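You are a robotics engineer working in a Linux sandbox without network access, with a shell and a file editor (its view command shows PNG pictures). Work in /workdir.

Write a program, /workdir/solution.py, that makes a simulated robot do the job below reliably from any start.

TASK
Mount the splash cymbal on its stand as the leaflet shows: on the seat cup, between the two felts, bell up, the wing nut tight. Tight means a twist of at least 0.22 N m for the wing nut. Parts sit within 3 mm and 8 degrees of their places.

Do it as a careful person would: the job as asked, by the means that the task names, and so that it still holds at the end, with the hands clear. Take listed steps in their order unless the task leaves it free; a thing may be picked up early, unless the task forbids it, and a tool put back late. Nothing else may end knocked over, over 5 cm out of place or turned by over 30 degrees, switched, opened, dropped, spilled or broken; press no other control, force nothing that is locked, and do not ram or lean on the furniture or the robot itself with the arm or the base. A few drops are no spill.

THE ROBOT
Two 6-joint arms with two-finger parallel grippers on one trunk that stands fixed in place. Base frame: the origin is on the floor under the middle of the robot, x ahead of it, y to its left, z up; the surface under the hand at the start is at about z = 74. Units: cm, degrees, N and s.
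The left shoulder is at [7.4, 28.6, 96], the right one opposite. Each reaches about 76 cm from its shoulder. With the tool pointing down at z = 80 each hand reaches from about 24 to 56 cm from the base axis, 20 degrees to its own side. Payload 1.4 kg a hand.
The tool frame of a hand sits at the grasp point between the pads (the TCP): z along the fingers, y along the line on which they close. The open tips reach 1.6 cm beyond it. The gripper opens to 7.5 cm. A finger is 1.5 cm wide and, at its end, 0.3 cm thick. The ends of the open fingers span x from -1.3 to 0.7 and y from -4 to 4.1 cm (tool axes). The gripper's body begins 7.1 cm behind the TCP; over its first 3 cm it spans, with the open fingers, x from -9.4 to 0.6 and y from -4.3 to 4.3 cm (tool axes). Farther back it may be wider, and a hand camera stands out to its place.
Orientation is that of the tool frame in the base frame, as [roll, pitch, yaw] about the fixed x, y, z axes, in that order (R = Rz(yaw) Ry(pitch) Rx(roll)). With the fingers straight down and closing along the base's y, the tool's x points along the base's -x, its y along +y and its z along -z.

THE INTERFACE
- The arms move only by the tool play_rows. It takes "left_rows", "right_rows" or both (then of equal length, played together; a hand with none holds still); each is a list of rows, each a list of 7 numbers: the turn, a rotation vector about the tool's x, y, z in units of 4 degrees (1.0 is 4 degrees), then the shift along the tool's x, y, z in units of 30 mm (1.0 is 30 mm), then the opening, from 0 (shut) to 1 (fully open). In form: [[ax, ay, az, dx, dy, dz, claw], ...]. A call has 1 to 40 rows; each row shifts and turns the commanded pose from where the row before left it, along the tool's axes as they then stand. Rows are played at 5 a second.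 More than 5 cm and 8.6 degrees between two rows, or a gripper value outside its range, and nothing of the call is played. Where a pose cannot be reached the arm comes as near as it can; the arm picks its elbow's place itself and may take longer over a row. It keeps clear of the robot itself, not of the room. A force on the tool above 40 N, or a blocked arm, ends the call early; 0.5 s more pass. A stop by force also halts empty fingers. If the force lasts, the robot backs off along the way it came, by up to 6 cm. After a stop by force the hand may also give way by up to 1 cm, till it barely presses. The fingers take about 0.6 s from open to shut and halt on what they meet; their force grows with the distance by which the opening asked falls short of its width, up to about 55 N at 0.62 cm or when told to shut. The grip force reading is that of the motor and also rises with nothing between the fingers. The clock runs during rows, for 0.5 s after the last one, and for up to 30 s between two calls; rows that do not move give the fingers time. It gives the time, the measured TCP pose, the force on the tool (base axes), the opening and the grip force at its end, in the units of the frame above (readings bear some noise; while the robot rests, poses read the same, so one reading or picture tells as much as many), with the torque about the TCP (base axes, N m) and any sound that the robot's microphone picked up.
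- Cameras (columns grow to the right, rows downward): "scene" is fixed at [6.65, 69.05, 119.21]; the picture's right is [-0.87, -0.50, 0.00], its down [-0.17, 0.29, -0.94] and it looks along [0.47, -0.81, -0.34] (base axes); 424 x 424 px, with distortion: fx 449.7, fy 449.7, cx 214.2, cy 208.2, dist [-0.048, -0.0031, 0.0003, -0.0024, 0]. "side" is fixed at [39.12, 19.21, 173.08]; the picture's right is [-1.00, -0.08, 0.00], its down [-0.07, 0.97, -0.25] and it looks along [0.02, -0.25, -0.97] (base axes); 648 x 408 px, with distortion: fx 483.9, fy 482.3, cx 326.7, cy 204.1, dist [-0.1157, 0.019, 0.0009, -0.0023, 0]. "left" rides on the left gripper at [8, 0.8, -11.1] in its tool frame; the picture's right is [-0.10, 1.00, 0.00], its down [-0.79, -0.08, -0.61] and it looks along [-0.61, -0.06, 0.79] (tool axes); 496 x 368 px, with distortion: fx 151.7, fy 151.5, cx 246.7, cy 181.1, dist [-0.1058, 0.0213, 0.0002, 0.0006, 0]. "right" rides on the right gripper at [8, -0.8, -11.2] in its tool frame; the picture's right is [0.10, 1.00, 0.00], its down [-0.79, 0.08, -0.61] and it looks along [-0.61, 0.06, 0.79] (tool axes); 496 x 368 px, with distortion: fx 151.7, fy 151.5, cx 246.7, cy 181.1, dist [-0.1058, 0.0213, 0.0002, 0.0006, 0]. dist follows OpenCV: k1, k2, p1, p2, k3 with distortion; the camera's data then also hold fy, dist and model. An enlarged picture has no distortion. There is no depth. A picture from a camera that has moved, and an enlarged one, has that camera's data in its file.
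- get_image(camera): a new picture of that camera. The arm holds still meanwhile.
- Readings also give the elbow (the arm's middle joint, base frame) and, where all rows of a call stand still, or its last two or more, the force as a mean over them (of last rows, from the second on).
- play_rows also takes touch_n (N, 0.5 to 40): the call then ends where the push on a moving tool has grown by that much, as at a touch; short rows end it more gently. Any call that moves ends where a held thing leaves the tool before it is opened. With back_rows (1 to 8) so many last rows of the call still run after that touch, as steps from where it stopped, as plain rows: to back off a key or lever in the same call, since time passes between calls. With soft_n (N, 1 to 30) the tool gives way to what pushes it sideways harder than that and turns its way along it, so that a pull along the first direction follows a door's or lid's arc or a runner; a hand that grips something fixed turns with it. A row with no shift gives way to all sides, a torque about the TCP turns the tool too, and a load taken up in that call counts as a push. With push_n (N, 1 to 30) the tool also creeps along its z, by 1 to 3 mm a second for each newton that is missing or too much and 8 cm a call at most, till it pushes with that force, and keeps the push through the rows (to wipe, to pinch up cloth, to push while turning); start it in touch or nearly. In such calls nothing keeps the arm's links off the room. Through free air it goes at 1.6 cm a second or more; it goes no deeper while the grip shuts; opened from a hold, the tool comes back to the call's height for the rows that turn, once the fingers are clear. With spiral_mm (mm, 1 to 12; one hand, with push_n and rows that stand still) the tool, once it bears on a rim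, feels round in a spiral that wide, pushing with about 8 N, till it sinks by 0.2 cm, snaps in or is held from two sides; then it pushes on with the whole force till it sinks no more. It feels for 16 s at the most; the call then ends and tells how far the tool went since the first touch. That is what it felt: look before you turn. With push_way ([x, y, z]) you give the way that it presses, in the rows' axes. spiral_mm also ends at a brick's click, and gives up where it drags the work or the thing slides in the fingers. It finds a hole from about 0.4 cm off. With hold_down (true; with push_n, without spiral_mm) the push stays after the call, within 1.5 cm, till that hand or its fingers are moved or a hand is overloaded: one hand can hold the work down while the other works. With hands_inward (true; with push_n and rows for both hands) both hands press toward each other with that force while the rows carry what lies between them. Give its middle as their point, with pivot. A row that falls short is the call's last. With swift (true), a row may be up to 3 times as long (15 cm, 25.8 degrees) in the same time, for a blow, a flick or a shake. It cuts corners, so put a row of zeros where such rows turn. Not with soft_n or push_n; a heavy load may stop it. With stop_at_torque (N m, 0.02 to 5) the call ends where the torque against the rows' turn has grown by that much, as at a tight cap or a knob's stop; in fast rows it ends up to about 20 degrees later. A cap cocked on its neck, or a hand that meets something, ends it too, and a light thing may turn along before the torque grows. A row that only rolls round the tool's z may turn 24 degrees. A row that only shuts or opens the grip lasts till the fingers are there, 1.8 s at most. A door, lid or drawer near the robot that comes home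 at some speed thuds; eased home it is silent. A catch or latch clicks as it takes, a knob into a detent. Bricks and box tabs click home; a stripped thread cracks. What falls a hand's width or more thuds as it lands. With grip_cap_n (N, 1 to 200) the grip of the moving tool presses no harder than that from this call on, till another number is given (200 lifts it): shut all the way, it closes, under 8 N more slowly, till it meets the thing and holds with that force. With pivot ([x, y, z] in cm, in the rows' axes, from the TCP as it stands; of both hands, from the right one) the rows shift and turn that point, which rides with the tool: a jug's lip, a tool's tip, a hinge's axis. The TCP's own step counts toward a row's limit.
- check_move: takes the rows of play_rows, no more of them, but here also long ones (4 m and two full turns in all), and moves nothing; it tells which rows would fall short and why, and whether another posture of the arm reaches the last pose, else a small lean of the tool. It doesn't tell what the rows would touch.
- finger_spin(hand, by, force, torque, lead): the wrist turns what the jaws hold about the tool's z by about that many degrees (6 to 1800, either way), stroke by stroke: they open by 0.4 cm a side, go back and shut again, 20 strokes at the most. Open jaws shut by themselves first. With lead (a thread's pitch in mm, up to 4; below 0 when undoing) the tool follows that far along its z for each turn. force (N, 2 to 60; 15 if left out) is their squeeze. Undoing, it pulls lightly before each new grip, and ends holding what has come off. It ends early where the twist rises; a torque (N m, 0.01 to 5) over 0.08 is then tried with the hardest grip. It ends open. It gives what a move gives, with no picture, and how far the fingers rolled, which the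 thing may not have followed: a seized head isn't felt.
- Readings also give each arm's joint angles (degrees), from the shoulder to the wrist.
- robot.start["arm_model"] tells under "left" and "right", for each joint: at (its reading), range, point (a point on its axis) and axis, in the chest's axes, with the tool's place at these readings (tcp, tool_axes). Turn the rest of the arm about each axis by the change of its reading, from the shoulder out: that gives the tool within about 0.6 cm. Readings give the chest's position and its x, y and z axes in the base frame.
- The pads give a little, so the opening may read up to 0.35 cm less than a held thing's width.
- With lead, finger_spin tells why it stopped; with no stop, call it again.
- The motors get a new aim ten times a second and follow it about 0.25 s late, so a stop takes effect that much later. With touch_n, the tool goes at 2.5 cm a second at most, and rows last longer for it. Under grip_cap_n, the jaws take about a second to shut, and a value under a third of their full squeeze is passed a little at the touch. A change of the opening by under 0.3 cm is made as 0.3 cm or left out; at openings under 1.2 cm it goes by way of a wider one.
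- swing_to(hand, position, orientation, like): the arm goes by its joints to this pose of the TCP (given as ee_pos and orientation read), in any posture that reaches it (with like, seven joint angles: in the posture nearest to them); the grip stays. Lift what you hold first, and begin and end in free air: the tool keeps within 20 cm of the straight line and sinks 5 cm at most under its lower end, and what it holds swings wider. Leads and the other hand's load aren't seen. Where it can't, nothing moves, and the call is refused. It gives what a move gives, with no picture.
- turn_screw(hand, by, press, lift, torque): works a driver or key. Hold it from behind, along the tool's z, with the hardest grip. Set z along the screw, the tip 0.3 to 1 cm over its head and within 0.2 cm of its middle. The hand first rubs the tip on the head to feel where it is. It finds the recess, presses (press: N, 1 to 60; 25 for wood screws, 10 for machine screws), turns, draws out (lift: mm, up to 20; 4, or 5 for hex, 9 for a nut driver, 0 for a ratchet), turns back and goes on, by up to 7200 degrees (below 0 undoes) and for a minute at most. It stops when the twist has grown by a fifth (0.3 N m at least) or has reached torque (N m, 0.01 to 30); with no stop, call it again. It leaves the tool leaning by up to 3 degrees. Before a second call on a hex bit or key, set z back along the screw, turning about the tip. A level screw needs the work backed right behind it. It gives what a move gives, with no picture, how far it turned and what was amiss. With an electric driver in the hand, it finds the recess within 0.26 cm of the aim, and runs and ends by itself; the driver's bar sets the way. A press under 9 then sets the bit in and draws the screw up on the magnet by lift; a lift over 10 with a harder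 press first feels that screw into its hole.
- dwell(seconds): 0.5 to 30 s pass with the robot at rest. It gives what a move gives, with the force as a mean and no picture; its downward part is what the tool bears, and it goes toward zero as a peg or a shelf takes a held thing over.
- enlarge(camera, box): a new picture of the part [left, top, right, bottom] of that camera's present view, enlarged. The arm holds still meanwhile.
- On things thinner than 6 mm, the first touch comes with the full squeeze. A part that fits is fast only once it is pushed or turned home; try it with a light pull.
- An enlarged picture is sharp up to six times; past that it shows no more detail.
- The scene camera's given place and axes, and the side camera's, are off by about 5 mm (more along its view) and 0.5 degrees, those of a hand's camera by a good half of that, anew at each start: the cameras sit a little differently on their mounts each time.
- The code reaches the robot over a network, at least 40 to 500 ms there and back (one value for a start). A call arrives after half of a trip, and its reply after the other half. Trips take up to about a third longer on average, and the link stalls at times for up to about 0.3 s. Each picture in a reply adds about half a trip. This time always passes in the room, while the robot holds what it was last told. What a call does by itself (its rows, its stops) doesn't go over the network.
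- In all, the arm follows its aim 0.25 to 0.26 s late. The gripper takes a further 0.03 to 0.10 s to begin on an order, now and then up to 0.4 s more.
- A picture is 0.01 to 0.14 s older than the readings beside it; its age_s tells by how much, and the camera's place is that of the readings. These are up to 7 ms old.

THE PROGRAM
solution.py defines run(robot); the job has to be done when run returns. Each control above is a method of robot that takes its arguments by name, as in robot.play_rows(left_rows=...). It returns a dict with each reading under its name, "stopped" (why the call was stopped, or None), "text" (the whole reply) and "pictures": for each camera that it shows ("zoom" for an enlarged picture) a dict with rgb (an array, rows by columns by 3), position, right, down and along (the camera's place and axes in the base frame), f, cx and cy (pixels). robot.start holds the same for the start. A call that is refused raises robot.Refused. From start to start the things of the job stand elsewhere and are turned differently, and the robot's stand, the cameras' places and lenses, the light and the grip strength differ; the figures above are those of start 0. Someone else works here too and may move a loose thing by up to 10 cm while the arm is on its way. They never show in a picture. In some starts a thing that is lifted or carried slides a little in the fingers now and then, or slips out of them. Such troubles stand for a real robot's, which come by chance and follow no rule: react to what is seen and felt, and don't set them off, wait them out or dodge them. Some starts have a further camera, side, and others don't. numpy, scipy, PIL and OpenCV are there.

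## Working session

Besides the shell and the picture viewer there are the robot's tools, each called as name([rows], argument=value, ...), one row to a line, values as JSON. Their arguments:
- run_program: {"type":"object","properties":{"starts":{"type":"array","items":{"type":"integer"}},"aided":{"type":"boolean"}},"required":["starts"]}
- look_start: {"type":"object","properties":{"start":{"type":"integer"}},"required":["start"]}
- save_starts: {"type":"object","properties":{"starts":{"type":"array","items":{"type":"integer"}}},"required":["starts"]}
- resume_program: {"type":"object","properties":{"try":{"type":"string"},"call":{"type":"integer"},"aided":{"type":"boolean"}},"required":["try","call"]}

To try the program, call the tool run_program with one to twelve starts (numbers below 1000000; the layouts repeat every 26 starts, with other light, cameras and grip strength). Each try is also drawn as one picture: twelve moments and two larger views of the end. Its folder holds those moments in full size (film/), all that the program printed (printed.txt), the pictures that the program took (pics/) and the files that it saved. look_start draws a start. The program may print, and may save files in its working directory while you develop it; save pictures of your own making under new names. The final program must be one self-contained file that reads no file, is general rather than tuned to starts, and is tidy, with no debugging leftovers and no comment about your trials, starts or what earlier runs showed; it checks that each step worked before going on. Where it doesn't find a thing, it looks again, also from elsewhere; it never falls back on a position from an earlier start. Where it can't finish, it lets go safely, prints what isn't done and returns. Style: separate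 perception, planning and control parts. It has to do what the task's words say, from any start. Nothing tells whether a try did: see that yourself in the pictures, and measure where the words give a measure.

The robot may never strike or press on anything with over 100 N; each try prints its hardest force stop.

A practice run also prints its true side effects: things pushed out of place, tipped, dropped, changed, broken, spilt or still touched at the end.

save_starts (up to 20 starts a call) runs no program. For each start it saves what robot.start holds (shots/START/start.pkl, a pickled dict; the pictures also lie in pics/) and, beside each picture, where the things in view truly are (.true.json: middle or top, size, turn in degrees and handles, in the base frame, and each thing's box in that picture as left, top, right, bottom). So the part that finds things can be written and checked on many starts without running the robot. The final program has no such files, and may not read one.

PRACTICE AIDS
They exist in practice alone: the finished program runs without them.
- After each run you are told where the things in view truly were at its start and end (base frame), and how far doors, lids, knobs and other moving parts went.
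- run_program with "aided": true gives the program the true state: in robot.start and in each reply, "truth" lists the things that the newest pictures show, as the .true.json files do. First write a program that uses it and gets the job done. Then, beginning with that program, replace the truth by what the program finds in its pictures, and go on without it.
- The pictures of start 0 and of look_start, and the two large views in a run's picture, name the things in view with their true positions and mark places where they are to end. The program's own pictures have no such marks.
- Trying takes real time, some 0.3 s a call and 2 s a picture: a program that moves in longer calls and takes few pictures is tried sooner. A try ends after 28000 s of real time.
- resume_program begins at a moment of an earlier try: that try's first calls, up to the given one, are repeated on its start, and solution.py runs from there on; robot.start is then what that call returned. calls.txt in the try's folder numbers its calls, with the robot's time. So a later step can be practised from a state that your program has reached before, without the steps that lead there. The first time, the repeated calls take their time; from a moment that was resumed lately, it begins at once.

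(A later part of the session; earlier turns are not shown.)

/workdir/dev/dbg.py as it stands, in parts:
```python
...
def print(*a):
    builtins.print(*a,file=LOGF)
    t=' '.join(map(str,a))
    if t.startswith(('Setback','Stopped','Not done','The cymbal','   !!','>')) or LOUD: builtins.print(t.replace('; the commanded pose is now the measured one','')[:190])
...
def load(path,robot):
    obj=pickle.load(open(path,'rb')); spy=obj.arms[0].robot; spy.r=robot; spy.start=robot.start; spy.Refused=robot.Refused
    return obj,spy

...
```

run_program(starts=[1,6,9,11,28,29,30,31], aided=true)

```text
start 1: the program ran to its end; ended at 1172 s after 743 calls; force stops 0; side effects: none; picture: runs/040_start1/film.png
truly, at the start (base frame, cm): seat cup middle [45.5, -15.5, 76.7], turned -90.0 degrees; cymbal felt middle [55.1, -17.3, 75.5], turned 28.0 degrees; splash cymbal middle [50.0, 15.0, 80.4], turned -90.0 degrees; cymbal felt middle [54.0, -24.0, 75.5], turned -90.0 degrees; wing nut middle [45.0, -24.0, 76.1], turned -65.0 degrees; cymbal stand middle [50.0, -3.0, 83.3], turned -90.0 degrees; grey parts board middle [50.0, -3.0, 77.8], turned -90.0 degrees
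truly, at the end (base frame, cm): seat cup middle [50.0, -3.1, 88.9], turned -111.0 degrees; cymbal felt middle [50.1, -3.1, 88.6], turned -129.0 degrees; splash cymbal middle [50.1, -3.1, 88.7], turned -66.0 degrees; cymbal felt middle [50.1, -3.1, 90.0], turned -107.0 degrees; wing nut middle [50.0, -3.0, 92.6], turned 60.0 degrees; address label middle [46.3, 64.0, 81.5], turned -90.0 degrees; label feeder middle [50.6, 64.0, 77.7], turned -90.0 degrees
!! 28 ['heard: thud']
> DROP seat cup r 0.4 from [50.62 -3.24 95.86]
Setback: test drop.
> lost seat cup at [50.62 -3.24 95.86] w 4.41 from [ 46.22 -15.67  76.66] stand [50.57 -3.04] now [56.5, -15.1, 76.7] yaw-91.0 tilt0
Setback: the felt is not where it was.
   !! 113 ['heard: thud']
> DROP felt r 4.5 from [51.79 -7.56 96.18]
Setback: test drop.
> lost felt at [51.79 -7.56 96.18] w 6.0 from [ 55.92 -19.2   75.52] stand [50.54 -3.12] now [51.4, -7.6, 76.9] yaw-20.0 tilt10 [54.0, -24.0, 75.5] yaw-90.0 tilt0
   !! 139 ['heard: thud']
> DROP felt r 7.8 from [54.11 -9.94 95.17]
Setback: test drop.
> lost felt at [54.11 -9.94 95.17] w 6.0 from [51.96 -7.67 76.99] stand [50.56 -3.11] now [53.1, -10.1, 75.5] yaw-61.0 tilt0 [54.0, -24.0, 75.5] yaw-90.0 tilt0
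> DROP felt r 5.6 from [52.95 -8.39 95.72]
Setback: test drop.
> lost felt at [52.95 -8.39 95.72] w 6.0 from [ 54.9  -24.07  75.52] stand [50.55 -3.12] now [50.0, -3.0, 88.6] yaw-128.0 tilt0 [52.5, -8.5, 89.0] yaw-66.0 tilt7
> DROP felt r 1.8 from [50.06 -4.94 94.61]
Setback: test drop.
> lost felt at [50.06 -4.94 94.61] w 6.03 from [52.82 -8.84 89.21] stand [50.54 -3.17] now [50.0, -3.1, 88.6] yaw-129.0 tilt0 [50.4, -5.4, 89.8] yaw-61.0 tilt21
Setback: the felt is not where it was.
Setback: the felt is not where it was.
Setback: the felt is not where it was.
Setback: the felt is not where it was.
> DROP wing nut r 3.7 from [48.57 -6.47 95.7 ]
Setback: test drop.
> lost wing nut at [48.57 -6.47 95.7 ] w 6.47 from [ 45.83 -24.22  76.05] stand [50.53 -3.19] now [47.1, -7.4, 89.6] yaw-22.0 tilt7
   !! 462 ['heard: thud']
> DROP wing nut r 5.6 from [48.51 -8.35 95.43]
Setback: test drop.
> lost wing nut at [48.51 -8.35 95.43] w 6.5 from [47.56 -7.73 89.73] stand [50.53 -3.16] now [47.3, -22.9, 75.8] yaw4.0 tilt90
> DROP wing nut r 4.9 from [49.21 -7.62 95.63]
Setback: test drop.
> lost wing nut at [49.21 -7.62 95.63] w 6.47 from [ 43.69 -24.67  76.02] stand [50.53 -3.09] now [48.2, -9.1, 89.5] yaw-15.0 tilt7
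Setback: the wing nut is not where it was.
   !! 583 ['heard: thud']
> DROP wing nut r 3.6 from [51.64 -6.76 96.44]
Setback: test drop.
> lost wing nut at [51.64 -6.76 96.44] w 6.47 from [48.59 -8.88 89.7 ] stand [50.5  -3.17] now [50.5, -26.1, 76.1] yaw-49.0 tilt0
   !! 614 ['heard: thud']
> DROP wing nut r 6.2 from [51.76 -9.55 95.68]
Setback: test drop.
> lost wing nut at [51.76 -9.55 95.68] w 6.5 from [ 51.35 -26.27  76.09] stand [50.52 -3.15] now [37.4, -11.9, 74.9] yaw64.0 tilt90
The cymbal is mounted.

start 6: the program ran to its end; ended at 730 s after 532 calls; force stops 0; side effects: none; picture: runs/040_start6/film.png
truly, at the start (base frame, cm): seat cup middle [37.0, -6.3, 76.7], turned -19.0 degrees; cymbal felt middle [45.0, -5.5, 75.5], turned -90.0 degrees; splash cymbal middle [40.0, 25.0, 80.4], turned -90.0 degrees; cymbal felt middle [42.6, -15.4, 75.5], turned 73.0 degrees; wing nut middle [35.0, -14.0, 76.1], turned -65.0 degrees; cymbal stand middle [40.0, 7.0, 83.3], turned -90.0 degrees; grey parts board middle [40.0, 7.0, 77.8], turned -90.0 degrees
truly, at the end (base frame, cm): seat cup middle [40.1, 7.0, 88.9], turned -15.0 degrees; cymbal felt middle [40.1, 7.0, 88.6], turned 82.0 degrees; splash cymbal middle [40.1, 7.0, 88.7], turned -117.0 degrees; cymbal felt middle [40.1, 7.0, 90.0], turned -157.0 degrees; wing nut middle [46.4, 2.9, 76.1], turned -88.0 degrees; cymbal stand middle [40.0, 7.0, 83.3], turned -90.0 degrees; grey parts board middle [40.0, 7.0, 77.8], turned -90.0 degrees; address label middle [36.3, 74.0, 81.5], turned -90.0 degrees
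Setback: the seat cup is not where it was.
   !! 32 ['heard: thud', 'stopped in row 13 (right hand): the held thing left the tool']
Setback: the seat cup left the fingers.
> lost seat cup at [36.23 -3.15 98.41] w 0.0 from [36.15 -3.2  76.7 ] stand [40.52  7.5 ] now [36.1, -3.3, 76.7] yaw-32.0 tilt0
   !! 55 ['heard: thud', 'stopped in row 15 (right hand): the held thing left the tool']
Setback: the seat cup left the fingers.
> lost seat cup at [36.61 -2.8  98.86] w 0.0 from [36.62 -2.91 76.7 ] stand [40.47  7.35] now [35.9, -3.2, 76.7] yaw-23.0 tilt0
   !! 143 ['heard: thud']
> DROP felt r 2.7 from [41.1   4.62 95.13]
Setback: test drop.
> lost felt at [41.1   4.62 95.13] w 5.97 from [45.66 -4.92 75.52] stand [40.45  7.37] now [46.3, -5.1, 75.5] yaw88.0 tilt180 [42.6, -15.4, 75.5] yaw73.0 tilt0
   !! 171 ['heard: thud']
> DROP felt r 3.4 from [40.27  3.81 95.01]
Setback: test drop.
> lost felt at [40.27  3.81 95.01] w 6.0 from [46.84 -4.7  75.51] stand [40.45  7.34] now [39.1, 3.2, 77.1] yaw109.0 tilt170 [42.6, -15.4, 75.5] yaw73.0 tilt0
   !! 305 ['heard: thud']
> DROP felt r 6.8 from [42.11  0.45 95.68]
Setback: test drop.
> lost felt at [42.11  0.45 95.68] w 6.0 from [ 43.26 -14.96  75.54] stand [40.42  7.39] now [40.0, 7.0, 88.6] yaw82.0 tilt180 [42.1, -5.0, 75.5] yaw-81.0 tilt180
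> DROP felt r 2.3 from [40.09  4.88 95.3 ]
Setback: test drop.
> lost felt at [40.09  4.88 95.3 ] w 6.06 from [42.67 -4.69 75.51] stand [40.43  7.33] now [40.0, 7.0, 88.6] yaw82.0 tilt180 [39.7, 4.5, 89.8] yaw-127.0 tilt159
Setback: the felt is not where it was.
   !! 428 ['heard: thud']
> DROP wing nut r 2.0 from [40.44  4.96 95.75]
Setback: test drop.
> lost wing nut at [40.44  4.96 95.75] w 6.47 from [ 35.55 -13.61  76.07] stand [40.42  7.29] now [46.4, 2.9, 76.1] yaw-88.0 tilt180
Setback: the wing nut cannot be gripped.
Setback: the wing nut cannot be gripped.
Setback: the wing nut cannot be gripped.
Setback: the wing nut cannot be gripped.
Setback: the wing nut cannot be gripped.
Setback: the wing nut cannot be gripped.
Setback: the wing nut cannot be gripped.
Setback: the wing nut cannot be gripped.
Stopped: the wing nut cannot be gripped.
Not done: the wing nut is not mounted, the wing nut is not tight.

start 9: the program ran to its end; ended at 1514 s after 843 calls; force stops 0; side effects: none; picture: runs/040_start9/film.png
truly, at the start (base frame, cm): seat cup middle [45.5, -10.5, 76.7], turned -90.0 degrees; cymbal felt middle [55.0, -10.5, 75.5], turned -90.0 degrees; splash cymbal middle [50.0, 20.0, 80.4], turned -90.0 degrees; cymbal felt middle [52.2, -18.7, 75.5], turned -63.0 degrees; wing nut middle [45.0, -19.0, 76.1], turned -65.0 degrees; cymbal stand middle [50.0, 2.0, 83.3], turned -90.0 degrees; grey parts board middle [50.0, 2.0, 77.8], turned -90.0 degrees
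truly, at the end (base frame, cm): seat cup middle [50.0, 2.0, 88.9], turned -27.0 degrees; cymbal felt middle [50.1, 2.0, 88.6], turned -28.0 degrees; splash cymbal middle [50.1, 2.1, 88.7], turned -83.0 degrees; cymbal felt middle [50.1, 2.0, 90.0], turned 43.0 degrees; wing nut middle [50.0, 2.0, 92.6], turned 66.0 degrees; address label middle [46.3, 69.0, 81.5], turned -90.0 degrees
   !! 26 ['heard: thud']
> DROP seat cup r 1.6 from [50.81  1.05 95.96]
Setback: test drop.
> lost seat cup at [50.81  1.05 95.96] w 4.4 from [ 46.27 -10.13  76.65] stand [50.44  2.54] now [52.8, -9.4, 76.7] yaw-82.0 tilt0
Setback: the felt is not where it was.
   !! 130 ['heard: thud']
> DROP felt r 5.0 from [51.   -2.82 95.29]
Setback: test drop.
> lost felt at [51.   -2.82 95.29] w 5.96 from [ 56.45 -10.87  75.53] stand [50.39  2.45] now [51.4, -7.3, 75.5] yaw84.0 tilt180 [52.2, -18.7, 75.5] yaw-63.0 tilt0
   !! 157 ['heard: thud']
> DROP felt r 6.5 from [52.53 -3.49 95.9 ]
Setback: test drop.
> lost felt at [52.53 -3.49 95.9 ] w 6.05 from [51.91 -6.87 75.53] stand [50.37  2.43] now [54.0, -7.8, 75.5] yaw9.0 tilt0 [52.2, -18.7, 75.5] yaw-63.0 tilt0
> DROP felt r 1.0 from [50.28  1.28 95.3 ]
Setback: test drop.
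> lost felt at [50.28  1.28 95.3 ] w 5.99 from [ 53.13 -18.17  75.53] stand [50.37  2.44] now [50.0, 2.0, 88.6] yaw-24.0 tilt0 [50.1, -4.0, 88.9] yaw39.0 tilt173
> DROP felt r 6.2 from [52.15 -3.45 95.59]
Setback: test drop.
> lost felt at [52.15 -3.45 95.59] w 6.05 from [50.36 -3.87 89.16] stand [50.44  2.42] now [50.0, 2.0, 88.6] yaw-24.0 tilt0 [51.6, -3.9, 88.9] yaw34.0 tilt173
   !! 412 ['heard: thud']
> DROP wing nut r 2.1 from [49.51  0.26 94.95]
Setback: test drop.
> lost wing nut at [49.51  0.26 94.95] w 6.5 from [ 45.92 -18.64  76.08] stand [50.34  2.38] now [41.2, -10.7, 75.8] yaw-164.0 tilt90
   !! 484 ['heard: thud']
> DROP wing nut r 2.3 from [49.79  0.29 96.28]
Setback: test drop.
> lost wing nut at [49.79  0.29 96.28] w 6.47 from [ 43.45 -19.27  76.05] stand [50.36  2.42] now [53.8, -17.5, 75.8] yaw-76.0 tilt90
> DROP wing nut r 2.4 from [49.01  0.15 95.17]
Setback: test drop.
> lost wing nut at [49.01  0.15 95.17] w 6.47 from [ 43.79 -18.28  76.05] stand [50.35  2.39] now [47.6, -3.3, 89.3] yaw-26.0 tilt132
   !! 609 ['heard: thud']
> DROP wing nut r 6.3 from [46.56 -2.85 95.17]
Setback: test drop.
> lost wing nut at [46.56 -2.85 95.17] w 6.47 from [ 43.51 -18.35  76.01] stand [50.35  2.37] now [49.5, -7.2, 75.8] yaw87.0 tilt125
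   !! 692 ['heard: thud']
> DROP wing nut r 0.5 from [50.6   1.9  95.65]
Setback: test drop.
> lost wing nut at [50.6   1.9  95.65] w 6.47 from [ 43.44 -18.73  76.04] stand [50.39  2.4 ] now [56.2, -20.2, 75.8] yaw74.0 tilt90
Setback: the wing nut is not where it was.
Setback: the wing nut is not where it was.
The cymbal is mounted.

start 11: the program ran to its end; ended at 1271 s after 757 calls; force stops 0; side effects: none; picture: runs/040_start11/film.png
truly, at the start (base frame, cm): seat cup middle [44.3, -19.3, 76.7], turned -155.0 degrees; cymbal felt middle [55.0, -20.5, 75.5], turned -90.0 degrees; splash cymbal middle [50.0, 10.0, 80.4], turned -90.0 degrees; cymbal felt middle [54.0, -29.0, 75.5], turned -90.0 degrees; wing nut middle [45.0, -29.0, 76.1], turned -65.0 degrees; cymbal stand middle [50.0, -8.0, 83.3], turned -90.0 degrees; grey parts board middle [50.0, -8.0, 77.8], turned -90.0 degrees
truly, at the end (base frame, cm): seat cup middle [50.0, -7.9, 88.9], turned -170.0 degrees; cymbal felt middle [50.0, -7.9, 88.6], turned -119.0 degrees; splash cymbal middle [50.1, -7.9, 88.7], turned -69.0 degrees; cymbal felt middle [50.0, -7.9, 90.0], turned -123.0 degrees; wing nut middle [50.0, -8.0, 92.6], turned 52.0 degrees; address label middle [46.3, 59.0, 81.5], turned -90.0 degrees; label feeder middle [50.6, 59.0, 77.7], turned -90.0 degrees; cymbal stand middle [50.0, -8.0, 83.3], turned -90.0 degrees; grey parts board middle [50.0, -8.0, 77.8], turned -90.0 degrees
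d: thud']
> DROP seat cup r 3.1 from [ 49.74 -10.54  96.36]
Setback: test drop.
> lost seat cup at [ 49.74 -10.54  96.36] w 4.44 from [ 44.83 -19.02  76.7 ] stand [50.47 -7.68] now [47.3, -17.6, 76.7] yaw-172.0 tilt0
   !! 99 ['heard: thud']
> DROP felt r 7.6 from [ 45.91 -14.21  94.73]
Setback: test drop.
> lost felt at [ 45.91 -14.21  94.73] w 5.98 from [ 55.75 -20.19  75.53] stand [50.45 -7.85] now [45.6, -14.4, 75.5] yaw-77.0 tilt0 [54.0, -29.0, 75.5] yaw-90.0 tilt0
   !! 127 ['heard: thud']
> DROP felt r 1.7 from [50.62 -9.27 95.36]
Setback: test drop.
> lost felt at [50.62 -9.27 95.36] w 6.05 from [ 45.86 -14.48  75.91] stand [50.43 -7.79] now [51.8, -16.4, 75.5] yaw-115.0 tilt0 [54.0, -29.0, 75.5] yaw-90.0 tilt0
Setback: the felt is not where it was.
> DROP felt r 4.5 from [ 49.99 -12.46  95.93]
Setback: test drop.
> lost felt at [ 49.99 -12.46  95.93] w 6.05 from [ 54.75 -28.78  75.53] stand [50.43 -7.78] now [50.0, -8.0, 88.6] yaw-118.0 tilt0 [49.6, -12.8, 89.1] yaw-64.0 tilt7
Setback: the felt is not where it was.
> DROP felt r 4.9 from [ 50.87 -12.76  94.71]
Setback: test drop.
> lost felt at [ 50.87 -12.76  94.71] w 6.0 from [ 49.84 -12.13  89.34] stand [50.43 -7.85] now [50.0, -8.0, 88.6] yaw-118.0 tilt0 [50.4, -13.0, 89.1] yaw-77.0 tilt7
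Setback: the felt is not where it was.
Setback: the felt is not where it was.
> DROP wing nut r 1.4 from [49.66 -9.16 95.75]
Setback: test drop.
> lost wing nut at [49.66 -9.16 95.75] w 6.48 from [ 45.66 -28.82  76.  ] stand [50.39 -7.84] now [49.3, -9.3, 91.8] yaw-6.0 tilt5
   !! 461 ['heard: thud']
> DROP wing nut r 6.1 from [ 46.44 -12.65  95.55]
Setback: test drop.
> lost wing nut at [ 46.44 -12.65  95.55] w 6.49 from [ 45.66 -28.82  76.  ] stand [50.38 -7.85] now [39.8, -24.7, 75.8] yaw126.0 tilt90
   !! 527 ['heard: thud']
> DROP wing nut r 2.1 from [ 51.23 -10.15  96.3 ]
Setback: test drop.
> lost wing nut at [ 51.23 -10.15  96.3 ] w 6.48 from [ 42.73 -28.31  76.01] stand [50.45 -7.84] now [51.5, -34.4, 76.1] yaw-76.0 tilt0
   !! 580 ['heard: thud']
> DROP wing nut r 5.6 from [ 50.89 -13.69  95.4 ]
Setback: test drop.
> lost wing nut at [ 50.89 -13.69  95.4 ] w 6.5 from [ 51.95 -34.18  76.05] stand [50.38 -7.79] now [44.6, -18.2, 75.8] yaw98.0 tilt90
   !! 639 ['heard: thud']
> DROP wing nut r 8.0 from [ 49.75 -15.87  96.32]
Setback: test drop.
> lost wing nut at [ 49.75 -15.87  96.32] w 6.47 from [ 42.93 -29.14  76.03] stand [50.41 -7.8 ] now [53.9, -25.4, 75.8] yaw-69.0 tilt90
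The cymbal is mounted.

start 28: the program ran to its end; ended at 1142 s after 854 calls; force stops 0; side effects: none; picture: runs/040_start28/film.png
truly, at the start (base frame, cm): seat cup middle [45.5, -10.5, 76.7], turned -90.0 degrees; cymbal felt middle [55.3, -8.7, 75.5], turned 7.0 degrees; splash cymbal middle [50.0, 20.0, 80.4], turned -90.0 degrees; cymbal felt middle [52.5, -18.6, 75.5], turned 59.0 degrees; wing nut middle [45.0, -19.0, 76.1], turned -65.0 degrees; cymbal stand middle [50.0, 2.0, 83.3], turned -90.0 degrees; grey parts board middle [50.0, 2.0, 77.8], turned -90.0 degrees
truly, at the end (base frame, cm): seat cup middle [50.0, 1.9, 88.9], turned -99.0 degrees; cymbal felt middle [50.1, 2.0, 88.6], turned 72.0 degrees; splash cymbal middle [50.1, 1.9, 88.7], turned -98.0 degrees; cymbal felt middle [50.0, 2.0, 90.0], turned 4.0 degrees; wing nut middle [50.0, 2.0, 92.6], turned 71.0 degrees; address label middle [46.3, 69.0, 81.5], turned -90.0 degrees
68 -9.8  75.52] stand [50.48  2.22] now [53.0, -9.9, 75.5] yaw53.0 tilt180 [52.5, -18.6, 75.5] yaw59.0 tilt0
> DROP felt r 4.2 from [48.28 -1.39 94.67]
Setback: test drop.
> lost felt at [48.28 -1.39 94.67] w 5.95 from [ 53.   -18.31  75.54] stand [50.47  2.25] now [50.1, 2.0, 88.6] yaw76.0 tilt180 [47.9, -1.9, 89.2] yaw82.0 tilt8
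> DROP felt r 2.9 from [50.35 -0.83 95.04]
Setback: test drop.
> lost felt at [50.35 -0.83 95.04] w 5.98 from [47.98 -1.05 89.57] stand [50.44  2.14] now [50.1, 2.0, 88.6] yaw72.0 tilt180 [49.6, -1.5, 89.5] yaw29.0 tilt17
   !! 407 ['stopped in row 6 (right hand): the held thing left the tool']
Setback: the felt left the fingers.
> lost felt at [49.84 -1.15 98.41] w 2.2 from [50.03 -1.27 89.55] stand [50.47  2.15] now [50.1, 2.0, 88.6] yaw72.0 tilt180 [49.7, -2.4, 89.2] yaw25.0 tilt9
Setback: the felt is not where it was.
   !! 505 ['stopped in row 7 (right hand): the held thing left the tool']
Setback: the wing nut left the fingers.
> lost wing nut at [ 46.89 -18.53  88.1 ] w 2.55 from [ 45.42 -18.63  76.06] stand [50.46  2.11] now [46.5, -18.9, 76.1] yaw-82.0 tilt0
   !! 530 ['stopped in row 6 (right hand): the held thing left the tool']
Setback: the wing nut left the fingers.
> lost wing nut at [ 46.98 -18.66  80.19] w 3.11 from [ 46.86 -18.7   76.09] stand [50.5   2.12] now [46.5, -18.9, 76.1] yaw-84.0 tilt0
   !! 558 ['heard: thud']
> DROP wing nut r 1.3 from [49.96  0.76 95.9 ]
Setback: test drop.
> lost wing nut at [49.96  0.76 95.9 ] w 6.54 from [ 46.79 -18.76  76.15] stand [50.45  2.15] now [50.4, -8.0, 75.8] yaw-51.0 tilt90
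   !! 587 ['stopped in row 8 (right hand): the held thing left the tool']
Setback: the wing nut left the fingers.
> lost wing nut at [ 48.68 -14.59  85.4 ] w 1.82 from [50.77 -7.81 75.84] stand [50.47  2.12] now [44.7, -15.5, 76.1] yaw-163.0 tilt0
> DROP wing nut r 6.2 from [49.14 -3.98 96.24]
Setback: test drop.
> lost wing nut at [49.14 -3.98 96.24] w 6.47 from [ 45.12 -15.22  76.09] stand [50.43  2.17] now [52.7, -17.6, 75.8] yaw-4.0 tilt125
> DROP wing nut r 5.1 from [52.02 -2.74 95.35]
Setback: test drop.
> lost wing nut at [52.02 -2.74 95.35] w 6.47 from [ 42.62 -18.71  76.02] stand [50.5  2.2] now [51.6, -4.0, 89.5] yaw-177.0 tilt7
   !! 712 ['stopped in row 6 (right hand): the held thing left the tool']
Setback: the wing nut left the fingers.
> lost wing nut at [50.83  1.91 95.89] w 0.0 from [51.78 -4.05 89.74] stand [50.45  2.15] now [50.3, -5.1, 89.1] yaw172.0 tilt83
The cymbal is mounted.

start 29: the program ran to its end; ended at 1073 s after 683 calls; force stops 0; side effects: none; picture: runs/040_start29/film.png
truly, at the start (base frame, cm): seat cup middle [41.7, -10.3, 76.7], turned -16.0 degrees; cymbal felt middle [50.0, -10.5, 75.5], turned -90.0 degrees; splash cymbal middle [45.0, 20.0, 80.4], turned -90.0 degrees; cymbal felt middle [49.0, -19.0, 75.5], turned -90.0 degrees; wing nut middle [40.0, -19.0, 76.1], turned -65.0 degrees; cymbal stand middle [45.0, 2.0, 83.3], turned -90.0 degrees; grey parts board middle [45.0, 2.0, 77.8], turned -90.0 degrees
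truly, at the end (base frame, cm): seat cup middle [45.0, 2.0, 88.9], turned -85.0 degrees; cymbal felt middle [45.0, 2.0, 88.6], turned -153.0 degrees; splash cymbal middle [45.0, 2.0, 88.7], turned -100.0 degrees; cymbal felt middle [45.0, 2.0, 90.0], turned -77.0 degrees; wing nut middle [28.0, -17.2, 74.9], turned 139.0 degrees; address label middle [41.3, 69.0, 81.5], turned -90.0 degrees; label feeder middle [45.6, 69.0, 77.7], turned -90.0 degrees; cymbal stand middle [45.0, 2.0, 83.3], turned -90.0 degrees
0.03 95.76] w 6.01 from [42.68 -2.48 89.24] stand [45.61  2.37] now [45.0, 2.0, 88.6] yaw-152.0 tilt180 [44.1, -0.7, 89.7] yaw-42.0 tilt19
Setback: the felt is not where it was.
Setback: the felt is not where it was.
   !! 441 ['heard: thud']
> DROP wing nut r 3.0 from [44.56 -0.46 96.26]
Setback: test drop.
> lost wing nut at [44.56 -0.46 96.26] w 6.5 from [ 41.18 -18.63  76.07] stand [45.56  2.35] now [34.9, -14.4, 75.8] yaw-47.0 tilt90
> DROP wing nut r 5.3 from [44.52 -2.96 95.28]
Setback: test drop.
> lost wing nut at [44.52 -2.96 95.28] w 6.46 from [ 42.83 -18.61  76.03] stand [45.59  2.4 ] now [41.9, -20.1, 75.8] yaw-65.0 tilt90
   !! 583 ['heard: thud']
> DROP wing nut r 2.3 from [46.11  0.23 96.03]
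Setback: test drop.
> lost wing nut at [46.11  0.23 96.03] w 6.48 from [ 42.83 -19.13  76.03] stand [45.56  2.39] now [27.9, -17.2, 74.9] yaw137.0 tilt125
   !! 617 ["right hand out of reach, approached as far as the arm can: row 3 (row 3: the arm would meet the robot's body; short by 0.6 cm and 0.0 degrees)"]
Setback: a pose was out of reach.
   !! 625 ["right hand out of reach, approached as far as the arm can: row 1 (row 1: the arm would meet the robot's body; short by 0.4 cm and 1.0 degrees)"]
Setback: a pose was out of reach.
   !! 631 ["right hand out of reach, approached as far as the arm can: row 4 (row 4: the arm would meet the robot's body; short by 0.8 cm and 1.0 degrees)"]
Setback: a pose was out of reach.
   !! 637 ["right hand out of reach, approached as far as the arm can: row 3 (row 3: the arm would meet the robot's body; short by 0.5 cm and 0.0 degrees)"]
Setback: a pose was out of reach.
   !! 649 ["right hand out of reach, approached as far as the arm can: row 1 (row 1: the arm would meet the robot's body; short by 0.3 cm and 0.0 degrees)"]
Setback: a pose was out of reach.
   !! 657 ["right hand out of reach, approached as far as the arm can: row 1 (row 1: the arm would meet the robot's body; short by 0.4 cm and 1.0 degrees)"]
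Setback: a pose was out of reach.
   !! 669 ["right hand out of reach, approached as far as the arm can: row 1 (row 1: the arm would meet the robot's body; short by 0.4 cm and 1.0 degrees)"]
Setback: a pose was out of reach.
   !! 679 ["right hand out of reach, approached as far as the arm can: row 1 (row 1: the arm would meet the robot's body; short by 0.7 cm and 1.0 degrees)"]
Setback: a pose was out of reach.
Stopped: a pose was out of reach.
Not done: the wing nut is not mounted, the wing nut is not tight.

start 30: the program ran to its end; ended at 1324 s after 782 calls; force stops 0; side effects: none; picture: runs/040_start30/film.png
truly, at the start (base frame, cm): seat cup middle [39.7, -7.1, 76.7], turned -104.0 degrees; cymbal felt middle [50.0, -5.5, 75.5], turned -90.0 degrees; splash cymbal middle [45.0, 25.0, 80.4], turned -90.0 degrees; cymbal felt middle [47.3, -12.1, 75.5], turned 96.0 degrees; wing nut middle [40.0, -14.0, 76.1], turned -65.0 degrees; cymbal stand middle [45.0, 7.0, 83.3], turned -90.0 degrees; grey parts board middle [45.0, 7.0, 77.8], turned -90.0 degrees
truly, at the end (base frame, cm): seat cup middle [45.0, 7.0, 88.9], turned 12.0 degrees; cymbal felt middle [45.0, 6.9, 88.6], turned 53.0 degrees; splash cymbal middle [45.1, 7.0, 88.7], turned -113.0 degrees; cymbal felt middle [45.0, 7.0, 90.0], turned 153.0 degrees; wing nut middle [40.7, 2.2, 76.2], turned 139.0 degrees; cymbal stand middle [45.0, 7.0, 83.3], turned -90.0 degrees; grey parts board middle [45.0, 7.0, 77.8], turned -90.0 degrees; address label middle [41.3, 74.0, 81.5], turned -90.0 degrees
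 from [46.3   0.09 95.43]
Setback: test drop.
> lost felt at [46.3   0.09 95.43] w 5.96 from [50.74 -6.19 75.53] stand [45.6   6.25] now [45.9, -3.2, 75.5] yaw82.0 tilt180 [47.3, -12.1, 75.5] yaw96.0 tilt0
   !! 182 ['heard: thud']
> DROP felt r 7.8 from [40.52  0.33 95.82]
Setback: test drop.
> lost felt at [40.52  0.33 95.82] w 6.03 from [46.58 -3.95 75.53] stand [45.61  6.23] now [40.0, 1.2, 75.5] yaw65.0 tilt180 [47.3, -12.1, 75.5] yaw96.0 tilt0
> DROP felt r 7.6 from [41.47 -0.17 95.82]
Setback: test drop.
> lost felt at [41.47 -0.17 95.82] w 5.96 from [ 47.99 -12.85  75.52] stand [45.6   6.27] now [45.1, 7.0, 88.6] yaw53.0 tilt180 [36.9, -5.0, 75.5] yaw175.0 tilt180
> DROP felt r 3.1 from [47.01  3.6  95.61]
Setback: test drop.
> lost felt at [47.01  3.6  95.61] w 6.03 from [37.48 -5.83 75.51] stand [45.62  6.17] now [45.1, 7.0, 88.6] yaw53.0 tilt180 [46.6, 4.2, 89.6] yaw-177.0 tilt162
Setback: the felt is not where it was.
   !! 438 ['heard: thud']
> DROP wing nut r 6.2 from [41.95  1.1  95.85]
Setback: test drop.
> lost wing nut at [41.95  1.1  95.85] w 6.47 from [ 40.66 -14.79  76.04] stand [45.56  6.15] now [38.8, -11.9, 76.1] yaw111.0 tilt0
   !! 470 ['heard: thud']
> DROP wing nut r 7.9 from [43.25 -1.23 95.87]
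Setback: test drop.
> lost wing nut at [43.25 -1.23 95.87] w 6.47 from [ 39.44 -12.72  76.03] stand [45.6   6.15] now [43.4, -11.1, 75.8] yaw8.0 tilt90
> DROP wing nut r 4.1 from [45.43  2.28 95.12]
Setback: test drop.
> lost wing nut at [45.43  2.28 95.12] w 6.47 from [ 42.47 -14.82  75.99] stand [45.61  6.21] now [45.1, -6.2, 75.8] yaw-136.0 tilt90
   !! 596 ['stopped in row 4 (right hand): the held thing left the tool']
Setback: the wing nut left the fingers.
> lost wing nut at [45.66 -7.12 78.93] w 0.0 from [45.67 -7.04 75.86] stand [45.57  6.17] now [45.2, -6.1, 75.8] yaw-119.0 tilt90
   !! 679 ['heard: thud']
> DROP wing nut r 1.4 from [45.05  4.97 95.67]
Setback: test drop.
> lost wing nut at [45.05  4.97 95.67] w 6.47 from [ 42.74 -15.08  76.06] stand [45.61  6.21] now [40.7, 2.2, 76.2] yaw139.0 tilt73
Setback: the wing nut cannot be gripped.
Setback: the wing nut cannot be gripped.
Setback: the wing nut cannot be gripped.
Setback: the wing nut cannot be gripped.
Setback: the wing nut cannot be gripped.
Setback: the wing nut cannot be gripped.
Setback: the wing nut cannot be gripped.
Setback: the wing nut cannot be gripped.
Stopped: the wing nut cannot be gripped.
Not done: the wing nut is not mounted, the wing nut is not tight.

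start 31: the program ran to its end; ended at 565 s after 414 calls; force stops 0; side effects: none; picture: runs/040_start31/film.png
truly, at the start (base frame, cm): seat cup middle [35.5, -5.5, 76.7], turned -90.0 degrees; cymbal felt middle [45.0, -5.5, 75.5], turned -90.0 degrees; splash cymbal middle [40.0, 25.0, 80.4], turned -90.0 degrees; cymbal felt middle [42.5, -11.6, 75.5], turned -135.0 degrees; wing nut middle [35.0, -14.0, 76.1], turned -65.0 degrees; cymbal stand middle [40.0, 7.0, 83.3], turned -90.0 degrees; grey parts board middle [40.0, 7.0, 77.8], turned -90.0 degrees; leaflet middle [69.8, 8.9, 87.3], turned -87.0 degrees
truly, at the end (base frame, cm): seat cup middle [40.0, 6.9, 88.9], turned -52.0 degrees; cymbal felt middle [40.1, 6.9, 88.6], turned -7.0 degrees; splash cymbal middle [40.0, 7.0, 88.7], turned -119.0 degrees; cymbal felt middle [40.1, 7.0, 90.0], turned -12.0 degrees; wing nut middle [45.1, 1.7, 76.1], turned -118.0 degrees; cymbal stand middle [40.0, 7.0, 83.3], turned -90.0 degrees; grey parts board middle [40.0, 7.0, 77.8], turned -90.0 degrees; address label middle [36.3, 74.0, 81.5], turned -90.0 degrees
   !! 27 ['heard: thud']
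> DROP seat cup r 6.8 from [41.67  0.91 96.66]
Setback: test drop.
> lost seat cup at [41.67  0.91 96.66] w 4.45 from [36.09 -5.39 76.68] stand [40.77  7.13] now [42.4, -4.1, 76.1] yaw137.0 tilt114
Setback: the seat cup is not where it was.
   !! 145 ['heard: thud']
> DROP felt r 2.3 from [39.62  4.88 94.41]
Setback: test drop.
> lost felt at [39.62  4.88 94.41] w 6.0 from [45.7  -5.43 75.53] stand [40.75  7.  ] now [33.4, -0.5, 75.5] yaw-8.0 tilt180 [42.5, -11.6, 75.5] yaw-135.0 tilt0
> DROP felt r 0.7 from [40.65  6.58 94.94]
Setback: test drop.
> lost felt at [40.65  6.58 94.94] w 5.95 from [34.04 -0.51 75.53] stand [40.77  6.93] now [40.0, 7.0, 88.6] yaw-8.0 tilt180 [42.5, -11.6, 75.5] yaw-135.0 tilt0
> DROP felt r 1.7 from [41.43  5.41 94.91]
Setback: test drop.
> lost felt at [41.43  5.41 94.91] w 6.03 from [ 43.1  -11.58  75.55] stand [40.74  6.96] now [40.1, 6.9, 88.6] yaw-7.0 tilt180 [40.8, 4.8, 90.2] yaw-120.0 tilt37
Setback: the felt is not where it was.
> DROP felt r 0.4 from [40.48  6.67 94.56]
Setback: test drop.
> lost felt at [40.48  6.67 94.56] w 6.03 from [41.68  4.64 90.13] stand [40.75  6.92] now [40.1, 6.9, 88.6] yaw-7.0 tilt180 [40.1, 7.0, 90.0] yaw-12.0 tilt0
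   !! 316 ['heard: thud']
> DROP wing nut r 7.9 from [44.69 -0.22 95.59]
Setback: test drop.
> lost wing nut at [44.69 -0.22 95.59] w 6.47 from [ 35.53 -13.92  76.04] stand [40.74  6.89] now [42.7, -16.2, 76.1] yaw152.0 tilt0
   !! 344 ['heard: thud']
> DROP wing nut r 2.7 from [41.97  4.05 96.38]
Setback: test drop.
> lost wing nut at [41.97  4.05 96.38] w 6.5 from [ 43.2  -16.26  76.08] stand [40.71  6.9 ] now [45.1, 1.7, 76.1] yaw-118.0 tilt0
Setback: the wing nut cannot be gripped.
Setback: the wing nut cannot be gripped.
Setback: the wing nut cannot be gripped.
Setback: the wing nut cannot be gripped.
Setback: the wing nut cannot be gripped.
Setback: the wing nut cannot be gripped.
Setback: the wing nut cannot be gripped.
Setback: the wing nut cannot be gripped.
Stopped: the wing nut cannot be gripped.
Not done: the wing nut is not mounted, the wing nut is not tight.
```

```bash
cd /workdir && tail -42 runs/040_start29/log.txt | cut -c1-220; cat dev/t_nutmap.py dev/lib2.py dev/t_trunk2.py; python3 - <<'E'
import pickle
s=pickle.load(open('/workdir/shots/0/start.pkl','rb'))
print(s['arm_model']['right'])
E
```

```text
#549 take True w 1.4 F [-0.7, -0.1, 1.4] off [-0.05  0.14 -0.18]
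#552 lifted 1.4 | truth [42.1, -20.2, 79.9] y-67.0 t90
#561 down az56 l60 1.38 [ 43.36 -18.07  76.32] t30 | truth [42.1, -18.6, 76.4] y-34.0 t31 [-0.7, -0.8, 1.7]
#566 find wing nut r True 0.81 [0.1  0.08] [ 42.83 -19.13  76.03] t1 y157 | truth [41.5, -19.5, 76.1] y-25.0 t0
#572 confirm wing nut r az68 l32 True 0.82 [-0.23  0.13  0.06] t1 [array([0.16, 0.16], dtype=float32)]
#578 take True w 4.49 F [-0.6, -0.7, 3.0] off [0.04 0.05 0.03]
   !! 583 ['heard: thud']
> DROP wing nut r 2.3 from [46.11  0.23 96.03]
Setback: test drop.
> lost wing nut at [46.11  0.23 96.03] w 6.48 from [ 42.83 -19.13  76.03] stand [45.56  2.39] now [27.9, -17.2, 74.9] yaw137.0 tilt125
#594 gauge wing nut False 0.27 rod 0.92 hole [0.   0.03 0.  ] t0.0 y-179 d [0. 0. 0.] | truth [27.9, -17.2, 74.9] y137.0 t125 tint [0.49 0.13] [0.46 0.09]
#600 find wing nut r False 0.41 [0.25 0.41] [45.56  2.39 92.99] t0 y-179 | truth [27.9, -17.2, 74.9] y137.0 t125
#606 find wing nut l False 0.35 [0.38 0.47] [45.56  2.39 92.99] t0 y-179 | truth [27.9, -17.2, 74.9] y137.0 t125
#611 find wing nut l True 0.83 [0.21 0.31] [ 29.1  -17.23  74.89] t125 y-43 | truth [27.9, -17.2, 74.9] y137.0 t125
#616 confirm wing nut r az63 l35 True 0.73 [ 0.33 -0.01  0.12] t124 [array([0.19, 0.32], dtype=float32)]
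   !! 617 ["right hand out of reach, approached as far as the arm can: row 3 (row 3: the arm would meet the robot's body; short by 0.6 cm and 0.0 degrees)"]
Setback: a pose was out of reach.
#622 confirm wing nut r az65 l34 True 0.75 [ 0.07  0.   -0.06] t124 [array([0.21, 0.28], dtype=float32)]
   !! 625 ["right hand out of reach, approached as far as the arm can: row 1 (row 1: the arm would meet the robot's body; short by 0.4 cm and 1.0 degrees)"]
Setback: a pose was out of reach.
#630 confirm wing nut r az73 l36 True 0.79 [ 0.38  0.15 -0.49] t122 [array([0.18, 0.28], dtype=float32)]
   !! 631 ["right hand out of reach, approached as far as the arm can: row 4 (row 4: the arm would meet the robot's body; short by 0.8 cm and 1.0 degrees)"]
Setback: a pose was out of reach.
#636 confirm wing nut r az66 l34 True 0.77 [ 0.   -0.07 -0.05] t121 [array([0.19, 0.24], dtype=float32)]
   !! 637 ["right hand out of reach, approached as far as the arm can: row 3 (row 3: the arm would meet the robot's body; short by 0.5 cm and 0.0 degrees)"]
Setback: a pose was out of reach.
#642 confirm wing nut r az63 l32 True 0.69 [-0.34 -0.13  0.49] t122 [array([0.2 , 0.29], dtype=float32)]
   !! 649 ["right hand out of reach, approached as far as the arm can: row 1 (row 1: the arm would meet the robot's body; short by 0.3 cm and 0.0 degrees)"]
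Setback: a pose was out of reach.
#654 confirm wing nut r az67 l33 True 0.73 [-0.07 -0.02  0.05] t122 [array([0.17, 0.29], dtype=float32)]
   !! 657 ["right hand out of reach, approached as far as the arm can: row 1 (row 1: the arm would meet the robot's body; short by 0.4 cm and 1.0 degrees)"]
Setback: a pose was out of reach.
#662 confirm wing nut r az69 l34 True 0.80 [-0.05 -0.05  0.09] t122 [array([0.21, 0.31], dtype=float32)]
   !! 669 ["right hand out of reach, approached as far as the arm can: row 1 (row 1: the arm would meet the robot's body; short by 0.4 cm and 1.0 degrees)"]
Setback: a pose was out of reach.
#674 confirm wing nut r az71 l35 True 0.76 [ 0.12  0.04 -0.18] t122 [array([0.21, 0.31], dtype=float32)]
   !! 679 ["right hand out of reach, approached as far as the arm can: row 1 (row 1: the arm would meet the robot's body; short by 0.7 cm and 1.0 degrees)"]
Setback: a pose was out of reach.
Stopped: a pose was out of reach.
saved 679 withdraw
Not done: the wing nut is not mounted, the wing nut is not tight.
#682 end 1072.7
import sys; sys.path.insert(0,'/workdir/dev')
from t_plan import *
for k in map(int,sys.argv[1:]):
    job=make(k); sc=job.scene; pl=job.planner; S=sc.stand.pose.p; print('start',k,S)
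    for p in sc.parts[:-1]: p.pose=Pose(sc.on_rod(p.seat)); p.mounted=True
    n=sc.parts[-1]
    for dx,dy in product((-6,0,5),(-23,-18,-13,-10)):
        s=''; t=time.time()
        for az in range(-90,90,15):
            n.pose=Pose(S+[dx,dy,0],yawed(az+90)); o=list(pl.grasps(n))
            s+='     -- ' if not o else f' {min(o,key=lambda x:x[0])[1].side[0]}{min(x[0] for x in o):5.1f} '
        print(f'{dx:3d}{dy:4d}',s,f'{(time.time()-t)/12:.2f}s')
print('       ',*[f'{a:7d}' for a in range(-90,90,15)])
import sys,pickle,glob,json,time,os; sys.path.insert(0,'/workdir/dev')
from PIL import Image
exec(open('/workdir/dev/core2.py').read()); os.chdir('/tmp'); exec(open('/workdir/dev/dbg.py').read()); LOUD=True
def pic(f):
    d=json.load(open(f[:-4]+'.json')); d['rgb']=np.array(Image.open(f).convert('RGB')); return d
class Z: n=0; truth={}
SPY[0]=Z()
import pickle,sys,re,glob,numpy as np
sys.path.insert(0,'dev')
from core2 import *
np.set_printoptions(precision=1,suppress=True,linewidth=200)
ok,bad=pickle.load(open('/tmp/trunk.pkl','rb'))
st=pickle.load(open('shots/6/start.pkl','rb')); ch=Chain(st,'right')
def balls(q): return np.hstack([ch.links(q),np.array([P.out(HAND_BALLS) for P in ch.poses(q)])])
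bad=np.vstack([bad,np.radians([[63.4,26.7,144.7,-13.6,147.3,-23.7]])])
O,B=balls(ok),balls(bad)
res=[]
for X,Y,Z,r in product(np.arange(4,20,.5),range(0,30,2),range(80,125,3),(0,)):
    def d(p): return length(np.maximum(np.stack([p[...,0]-X,abs(p[...,1])-Y,p[...,2]-Z],-1),0)).min(1)
    m=d(B).max(); res.append(((d(O)<=m).mean(),X,Y,Z,m))
res.sort(); print(np.array(res[:15])*[100,1,1,1,1])
for X,Y,Z in (res[0][1:4],(12,12,100),(12,14,98)):
    def d(p): return length(np.maximum(np.stack([p[...,0]-X,abs(p[...,1])-Y,p[...,2]-Z],-1),0)).min(1)
    print(np.sort(d(B)))
    lo=[]
    for f in sorted(glob.glob('runs/0[23]*/follow.pkl')):
        FL=[f_ for f_ in pickle.load(open(f,'rb')) if f_['side']=='right']
        if FL: lo.append(d(balls(np.vstack([a['path'] for a in FL]))).min())
    print('runs',np.sort(lo))
{'at': [23.79, 3.76, 0.0, 93.63, 82.43, 89.66, 23.76], 'range': [[-148.0, 173.0], [-88.0, 118.0], [0.0, 0.0], [2.0, 175.0], [-88.0, 88.0], [2.0, 178.0], [-118.0, 118.0]], 'point': [[6.0, -30.0, -4.09], [7.83, -29.19, 0.0], [7.83, -29.19, 0.0], [9.41, -28.49, 26.34], [32.35, -18.38, 29.14], [35.99, -16.78, 21.75], [32.37, -18.35, 18.21]], 'axis': [[0.0, 0.0, 1.0], [-0.4034, 0.915, 0.0], [0.0, 0.0, 0.0], [-0.4034, 0.915, 0.0], [-0.4034, 0.915, 0.0], [-0.915, -0.4034, -0.0031], [0.0004, 0.0067, -1.0]], 'slides': [False, False, False, False, False, False, False], 'tcp': [27.98, -18.26, 5.11], 'tool_axes': [[-1.0, -0.0006, -0.0004], [-0.0006, 1.0, 0.0067], [0.0004, 0.0067, -1.0]]}
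```

```bash
cd /workdir && ls runs/040_start29 | head -30; grep -n "^61[4-9]\|^62[0-9]" runs/040_start29/calls.txt | cut -c1-250 | head; cat dev/t_trunk.py; cat dev/x_trunk.py; cat dev/t_plan.py
```

```text
calls.txt
film
film.png
follow.pkl
log.txt
ov
pics
printed.txt
solution.py
state_0_survey.pkl
state_12_mount0.pkl
state_196_mount2.pkl
state_250_mount3.pkl
state_424__short4.pkl
state_679_withdraw.pkl
state_94_mount1.pkl
614:614 987.5 s play_rows
615:615 987.6 s get_image
616:616 987.9 s enlarge
617:617 989.3 s play_rows
618:618 990.9 s play_rows
619:619 992.0 s play_rows
620:620 993.7 s play_rows
621:621 993.8 s get_image
622:622 994.1 s enlarge
623:623 995.9 s play_rows
import pickle,sys,re,numpy as np
sys.path.insert(0,'dev')
from core2 import *
np.set_printoptions(precision=1,suppress=True,linewidth=200)
D=pickle.load(open('runs/033_start6/trunk.pkl','rb'))
st=pickle.load(open('shots/6/start.pkl','rb')); ch=Chain(st,'right')
ok=[];bad=[]
for path,t in D:
    m=re.search(r"\(row (\d+): ([^;]*);",t)
    if not m: ok+=list(path[::4]); ok.append(path[-1]); continue
    k=int(m.group(1))
    if 'body' not in m.group(2): print(m.group(2)); continue
    bad.append(path[k-1]); ok+=list(path[:max(k-3,1):4])
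ok,bad=np.array(ok),np.array(bad); print(len(ok),len(bad))
pickle.dump((ok,bad),open('/tmp/trunk.pkl','wb'))
for q in bad[:70]:
    J=ch.frames(q)[3][0]; P=ch.poses(q)[0]; L=ch.links(q)[0]; i=length(L[:,:2]).argmin()
    print(np.degrees(q),'min r',round(length(L[i,:2]),1),i,L[i],'minx',L[9:,0].min().round(1),'cam',P.out([9,0,-12]),'mot',P.out([-8,0,-9]))
def run(robot):
    import pickle,re
    job=Job(robot); rg=np.random.default_rng(1); out=[]
    for arm in job.arms[::-1]:
        job.arms and arm.travel(arm.joints_for([Planner.rest(arm)])[0][0])
    arm=job.arms[0]
    arm.travel(arm.joints_for([Pose([38,-18,92],leaning(0,20))])[0][0])
    n=0
    while n<140:
        P=Pose([rg.uniform(22,36),rg.uniform(-25,12),rg.uniform(78,100)],leaning(rg.uniform(-90,90),rg.uniform(10,88),rg.choice([0,0,-90,90,rg.uniform(-180,180)])))
        q,short=arm.chain.solve([P],arm.chain.home)
        if short[0]>.02 or arm.chain.margin(q)[0]<2: continue
        L=arm.chain.links(q)[0]
        if length(L[:,:2]).min()>21: continue
        path=np.linspace(arm.q,q[0],41)[1:]
        keep=arm.aim
        rows=[]; 
        for a in arm.chain.poses(path):
            step=arm.aim.inv()@a; arm.aim=a
            rows.append([*map(float,np.degrees(turn_of(step.R))/4),*map(float,step.p/3),1.0])
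        arm.aim=keep
        try: r=robot.check_move(right_rows=rows)
        except robot.Refused as e: print('ref',e); n+=1; continue
        n+=1; out.append((path,r['text']))
        if n<6: print(r['text'][:600])
    pickle.dump(out,open('trunk.pkl','wb'))
import sys,json,glob,pickle,time; sys.path.insert(0,'/workdir/dev')
from core2 import *
np.set_printoptions(precision=1,suppress=True,linewidth=170)
class Rb: pass
def setq(a,q):
    a.q=q; a.bias.advance(q); a.place_hand(a.bias.true_poses(q)[0])
def setw(a,w): a.reply=dict(a.reply); a.reply[a.side+'_width']=w; a.hand.solids=hand_solids(w)
def make(k):
    r=Rb(); r.start=pickle.load(open(f'/workdir/shots/{k}/start.pkl','rb')); job=Job(r); sc=job.scene
    T={}
    for f in glob.glob(f'/workdir/shots/{k}/pics/*.true.json'):
        d=json.load(open(f)); d=d['things'] if isinstance(d,dict) else d
        for t in d:
            if not any(np.allclose(t['centre'],u['centre'],atol=.3) for u in T.setdefault(t['name'],[])): T[t['name']].append(t)
    S=np.array([*T['cymbal stand'][0]['centre'][:2],BOARD_Z]); sc.board.pose=Pose(S); sc.stand.pose=Pose(S); sc.stand.known=True
    fe=sorted(T['cymbal felt'],key=lambda t:length(np.array(t['centre'][:2])-S[:2]))
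    for p,t in zip(sc.parts,[T['seat cup'][0],fe[0],T['splash cymbal'][0],fe[1],T['wing nut'][0]]):
        p.pose=Pose([*t['centre'][:2],BOARD_Z+(PEG_HEIGHT if p.kind is CYMBAL else 0)],yawed(t['yaw'])); p.known=True; p.origin=p.pose.p
    sc.note(sc.cymbal)
    for a in job.arms: setq(a,a.joints_for([Pose([30,18*a.sign,99],leaning(-10*a.sign,18))])[0][0])
    return job
def go(job,a,P):
    t=time.time(); r=job.planner.route(a,P); c=job.planner.crowding(a,np.array([a.q,*r])) if r else 0
    if r: setq(a,r[-1])
    return f'[{len(r)} c{c:.1f} {time.time()-t:.1f}s]'
def al(P): return f'az {bearing(P.R[:,2]):.0f} lean {np.degrees(np.arccos(-P.R[2,2])):.0f}'
if __name__=='__main__':
  for k in map(int,sys.argv[1:]):
    job=make(k); sc=job.scene; pl=job.planner; print('start',k,sc.stand.pose.p,[pl.margins(a,[pl.post(a),pl.rest(a)]) for a in job.arms],len(list(pl.viewpoints(sc.stand))))
    for p in sc.parts:
      try:
        t=time.time(); a,P=pl.taking(p); t=time.time()-t; o=sc.other(a); s=go(job,o,pl.rest(o) if pl.across(a,p.hold) else pl.post(o)); setw(a,p.grip.opening); s+=go(job,a,way_in(p.kind,P)[0])
        m=pl.margins(a,[P])[0]; room=pl.room(hand_solids(p.grip.opening)+[HAND_CAMERA],way_in(p.kind,P),p).min()
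        setq(a,a.joints_for([P])[0][0]); a.load=p; p.pose=p.gripped(a.pose); setw(a,sum(p.grip.widths)/2); setq(a,a.joints_for([P.shifted(5*UP)])[0][0])
        H,half=pl.threading(a,p.kind,a.pose,p.pose); s+=go(job,a,H); s+=go(job,o,pl.post(o)); s+=f' gap {pl.arm_room(a,hand_solids(a.width)+[HAND_CAMERA,Hull(a.pose.into(p.points()))],a.q[None])[0]:.1f}'
        print(f'   {p.kind.name:9s}',a.side,al(P),f'm {m:.0f} room {room:.1f} {t:.1f}s ->',al(H),half,s)
        setq(a,a.joints_for([job.holding(a,-p.kind.depth)])[0][0]); a.unload(); p.pose=Pose(sc.on_rod(p.seat),p.pose.R); p.mounted=True; setw(a,p.grip.opening); setq(a,a.joints_for([way_in(p.kind,a.pose)[0]])[0][0])
      except Setback as e: print('   FAIL',p.kind.name,e); a.load=None
    p.pose=Pose(sc.on_rod(16.6)); a,*r=pl.strokes(p); print('   strokes',a.side,r,go(job,sc.other(a),pl.rest(sc.other(a))),go(job,a,astride(p,r[1]+45,r[0]).shifted(2.5*UP)))
```

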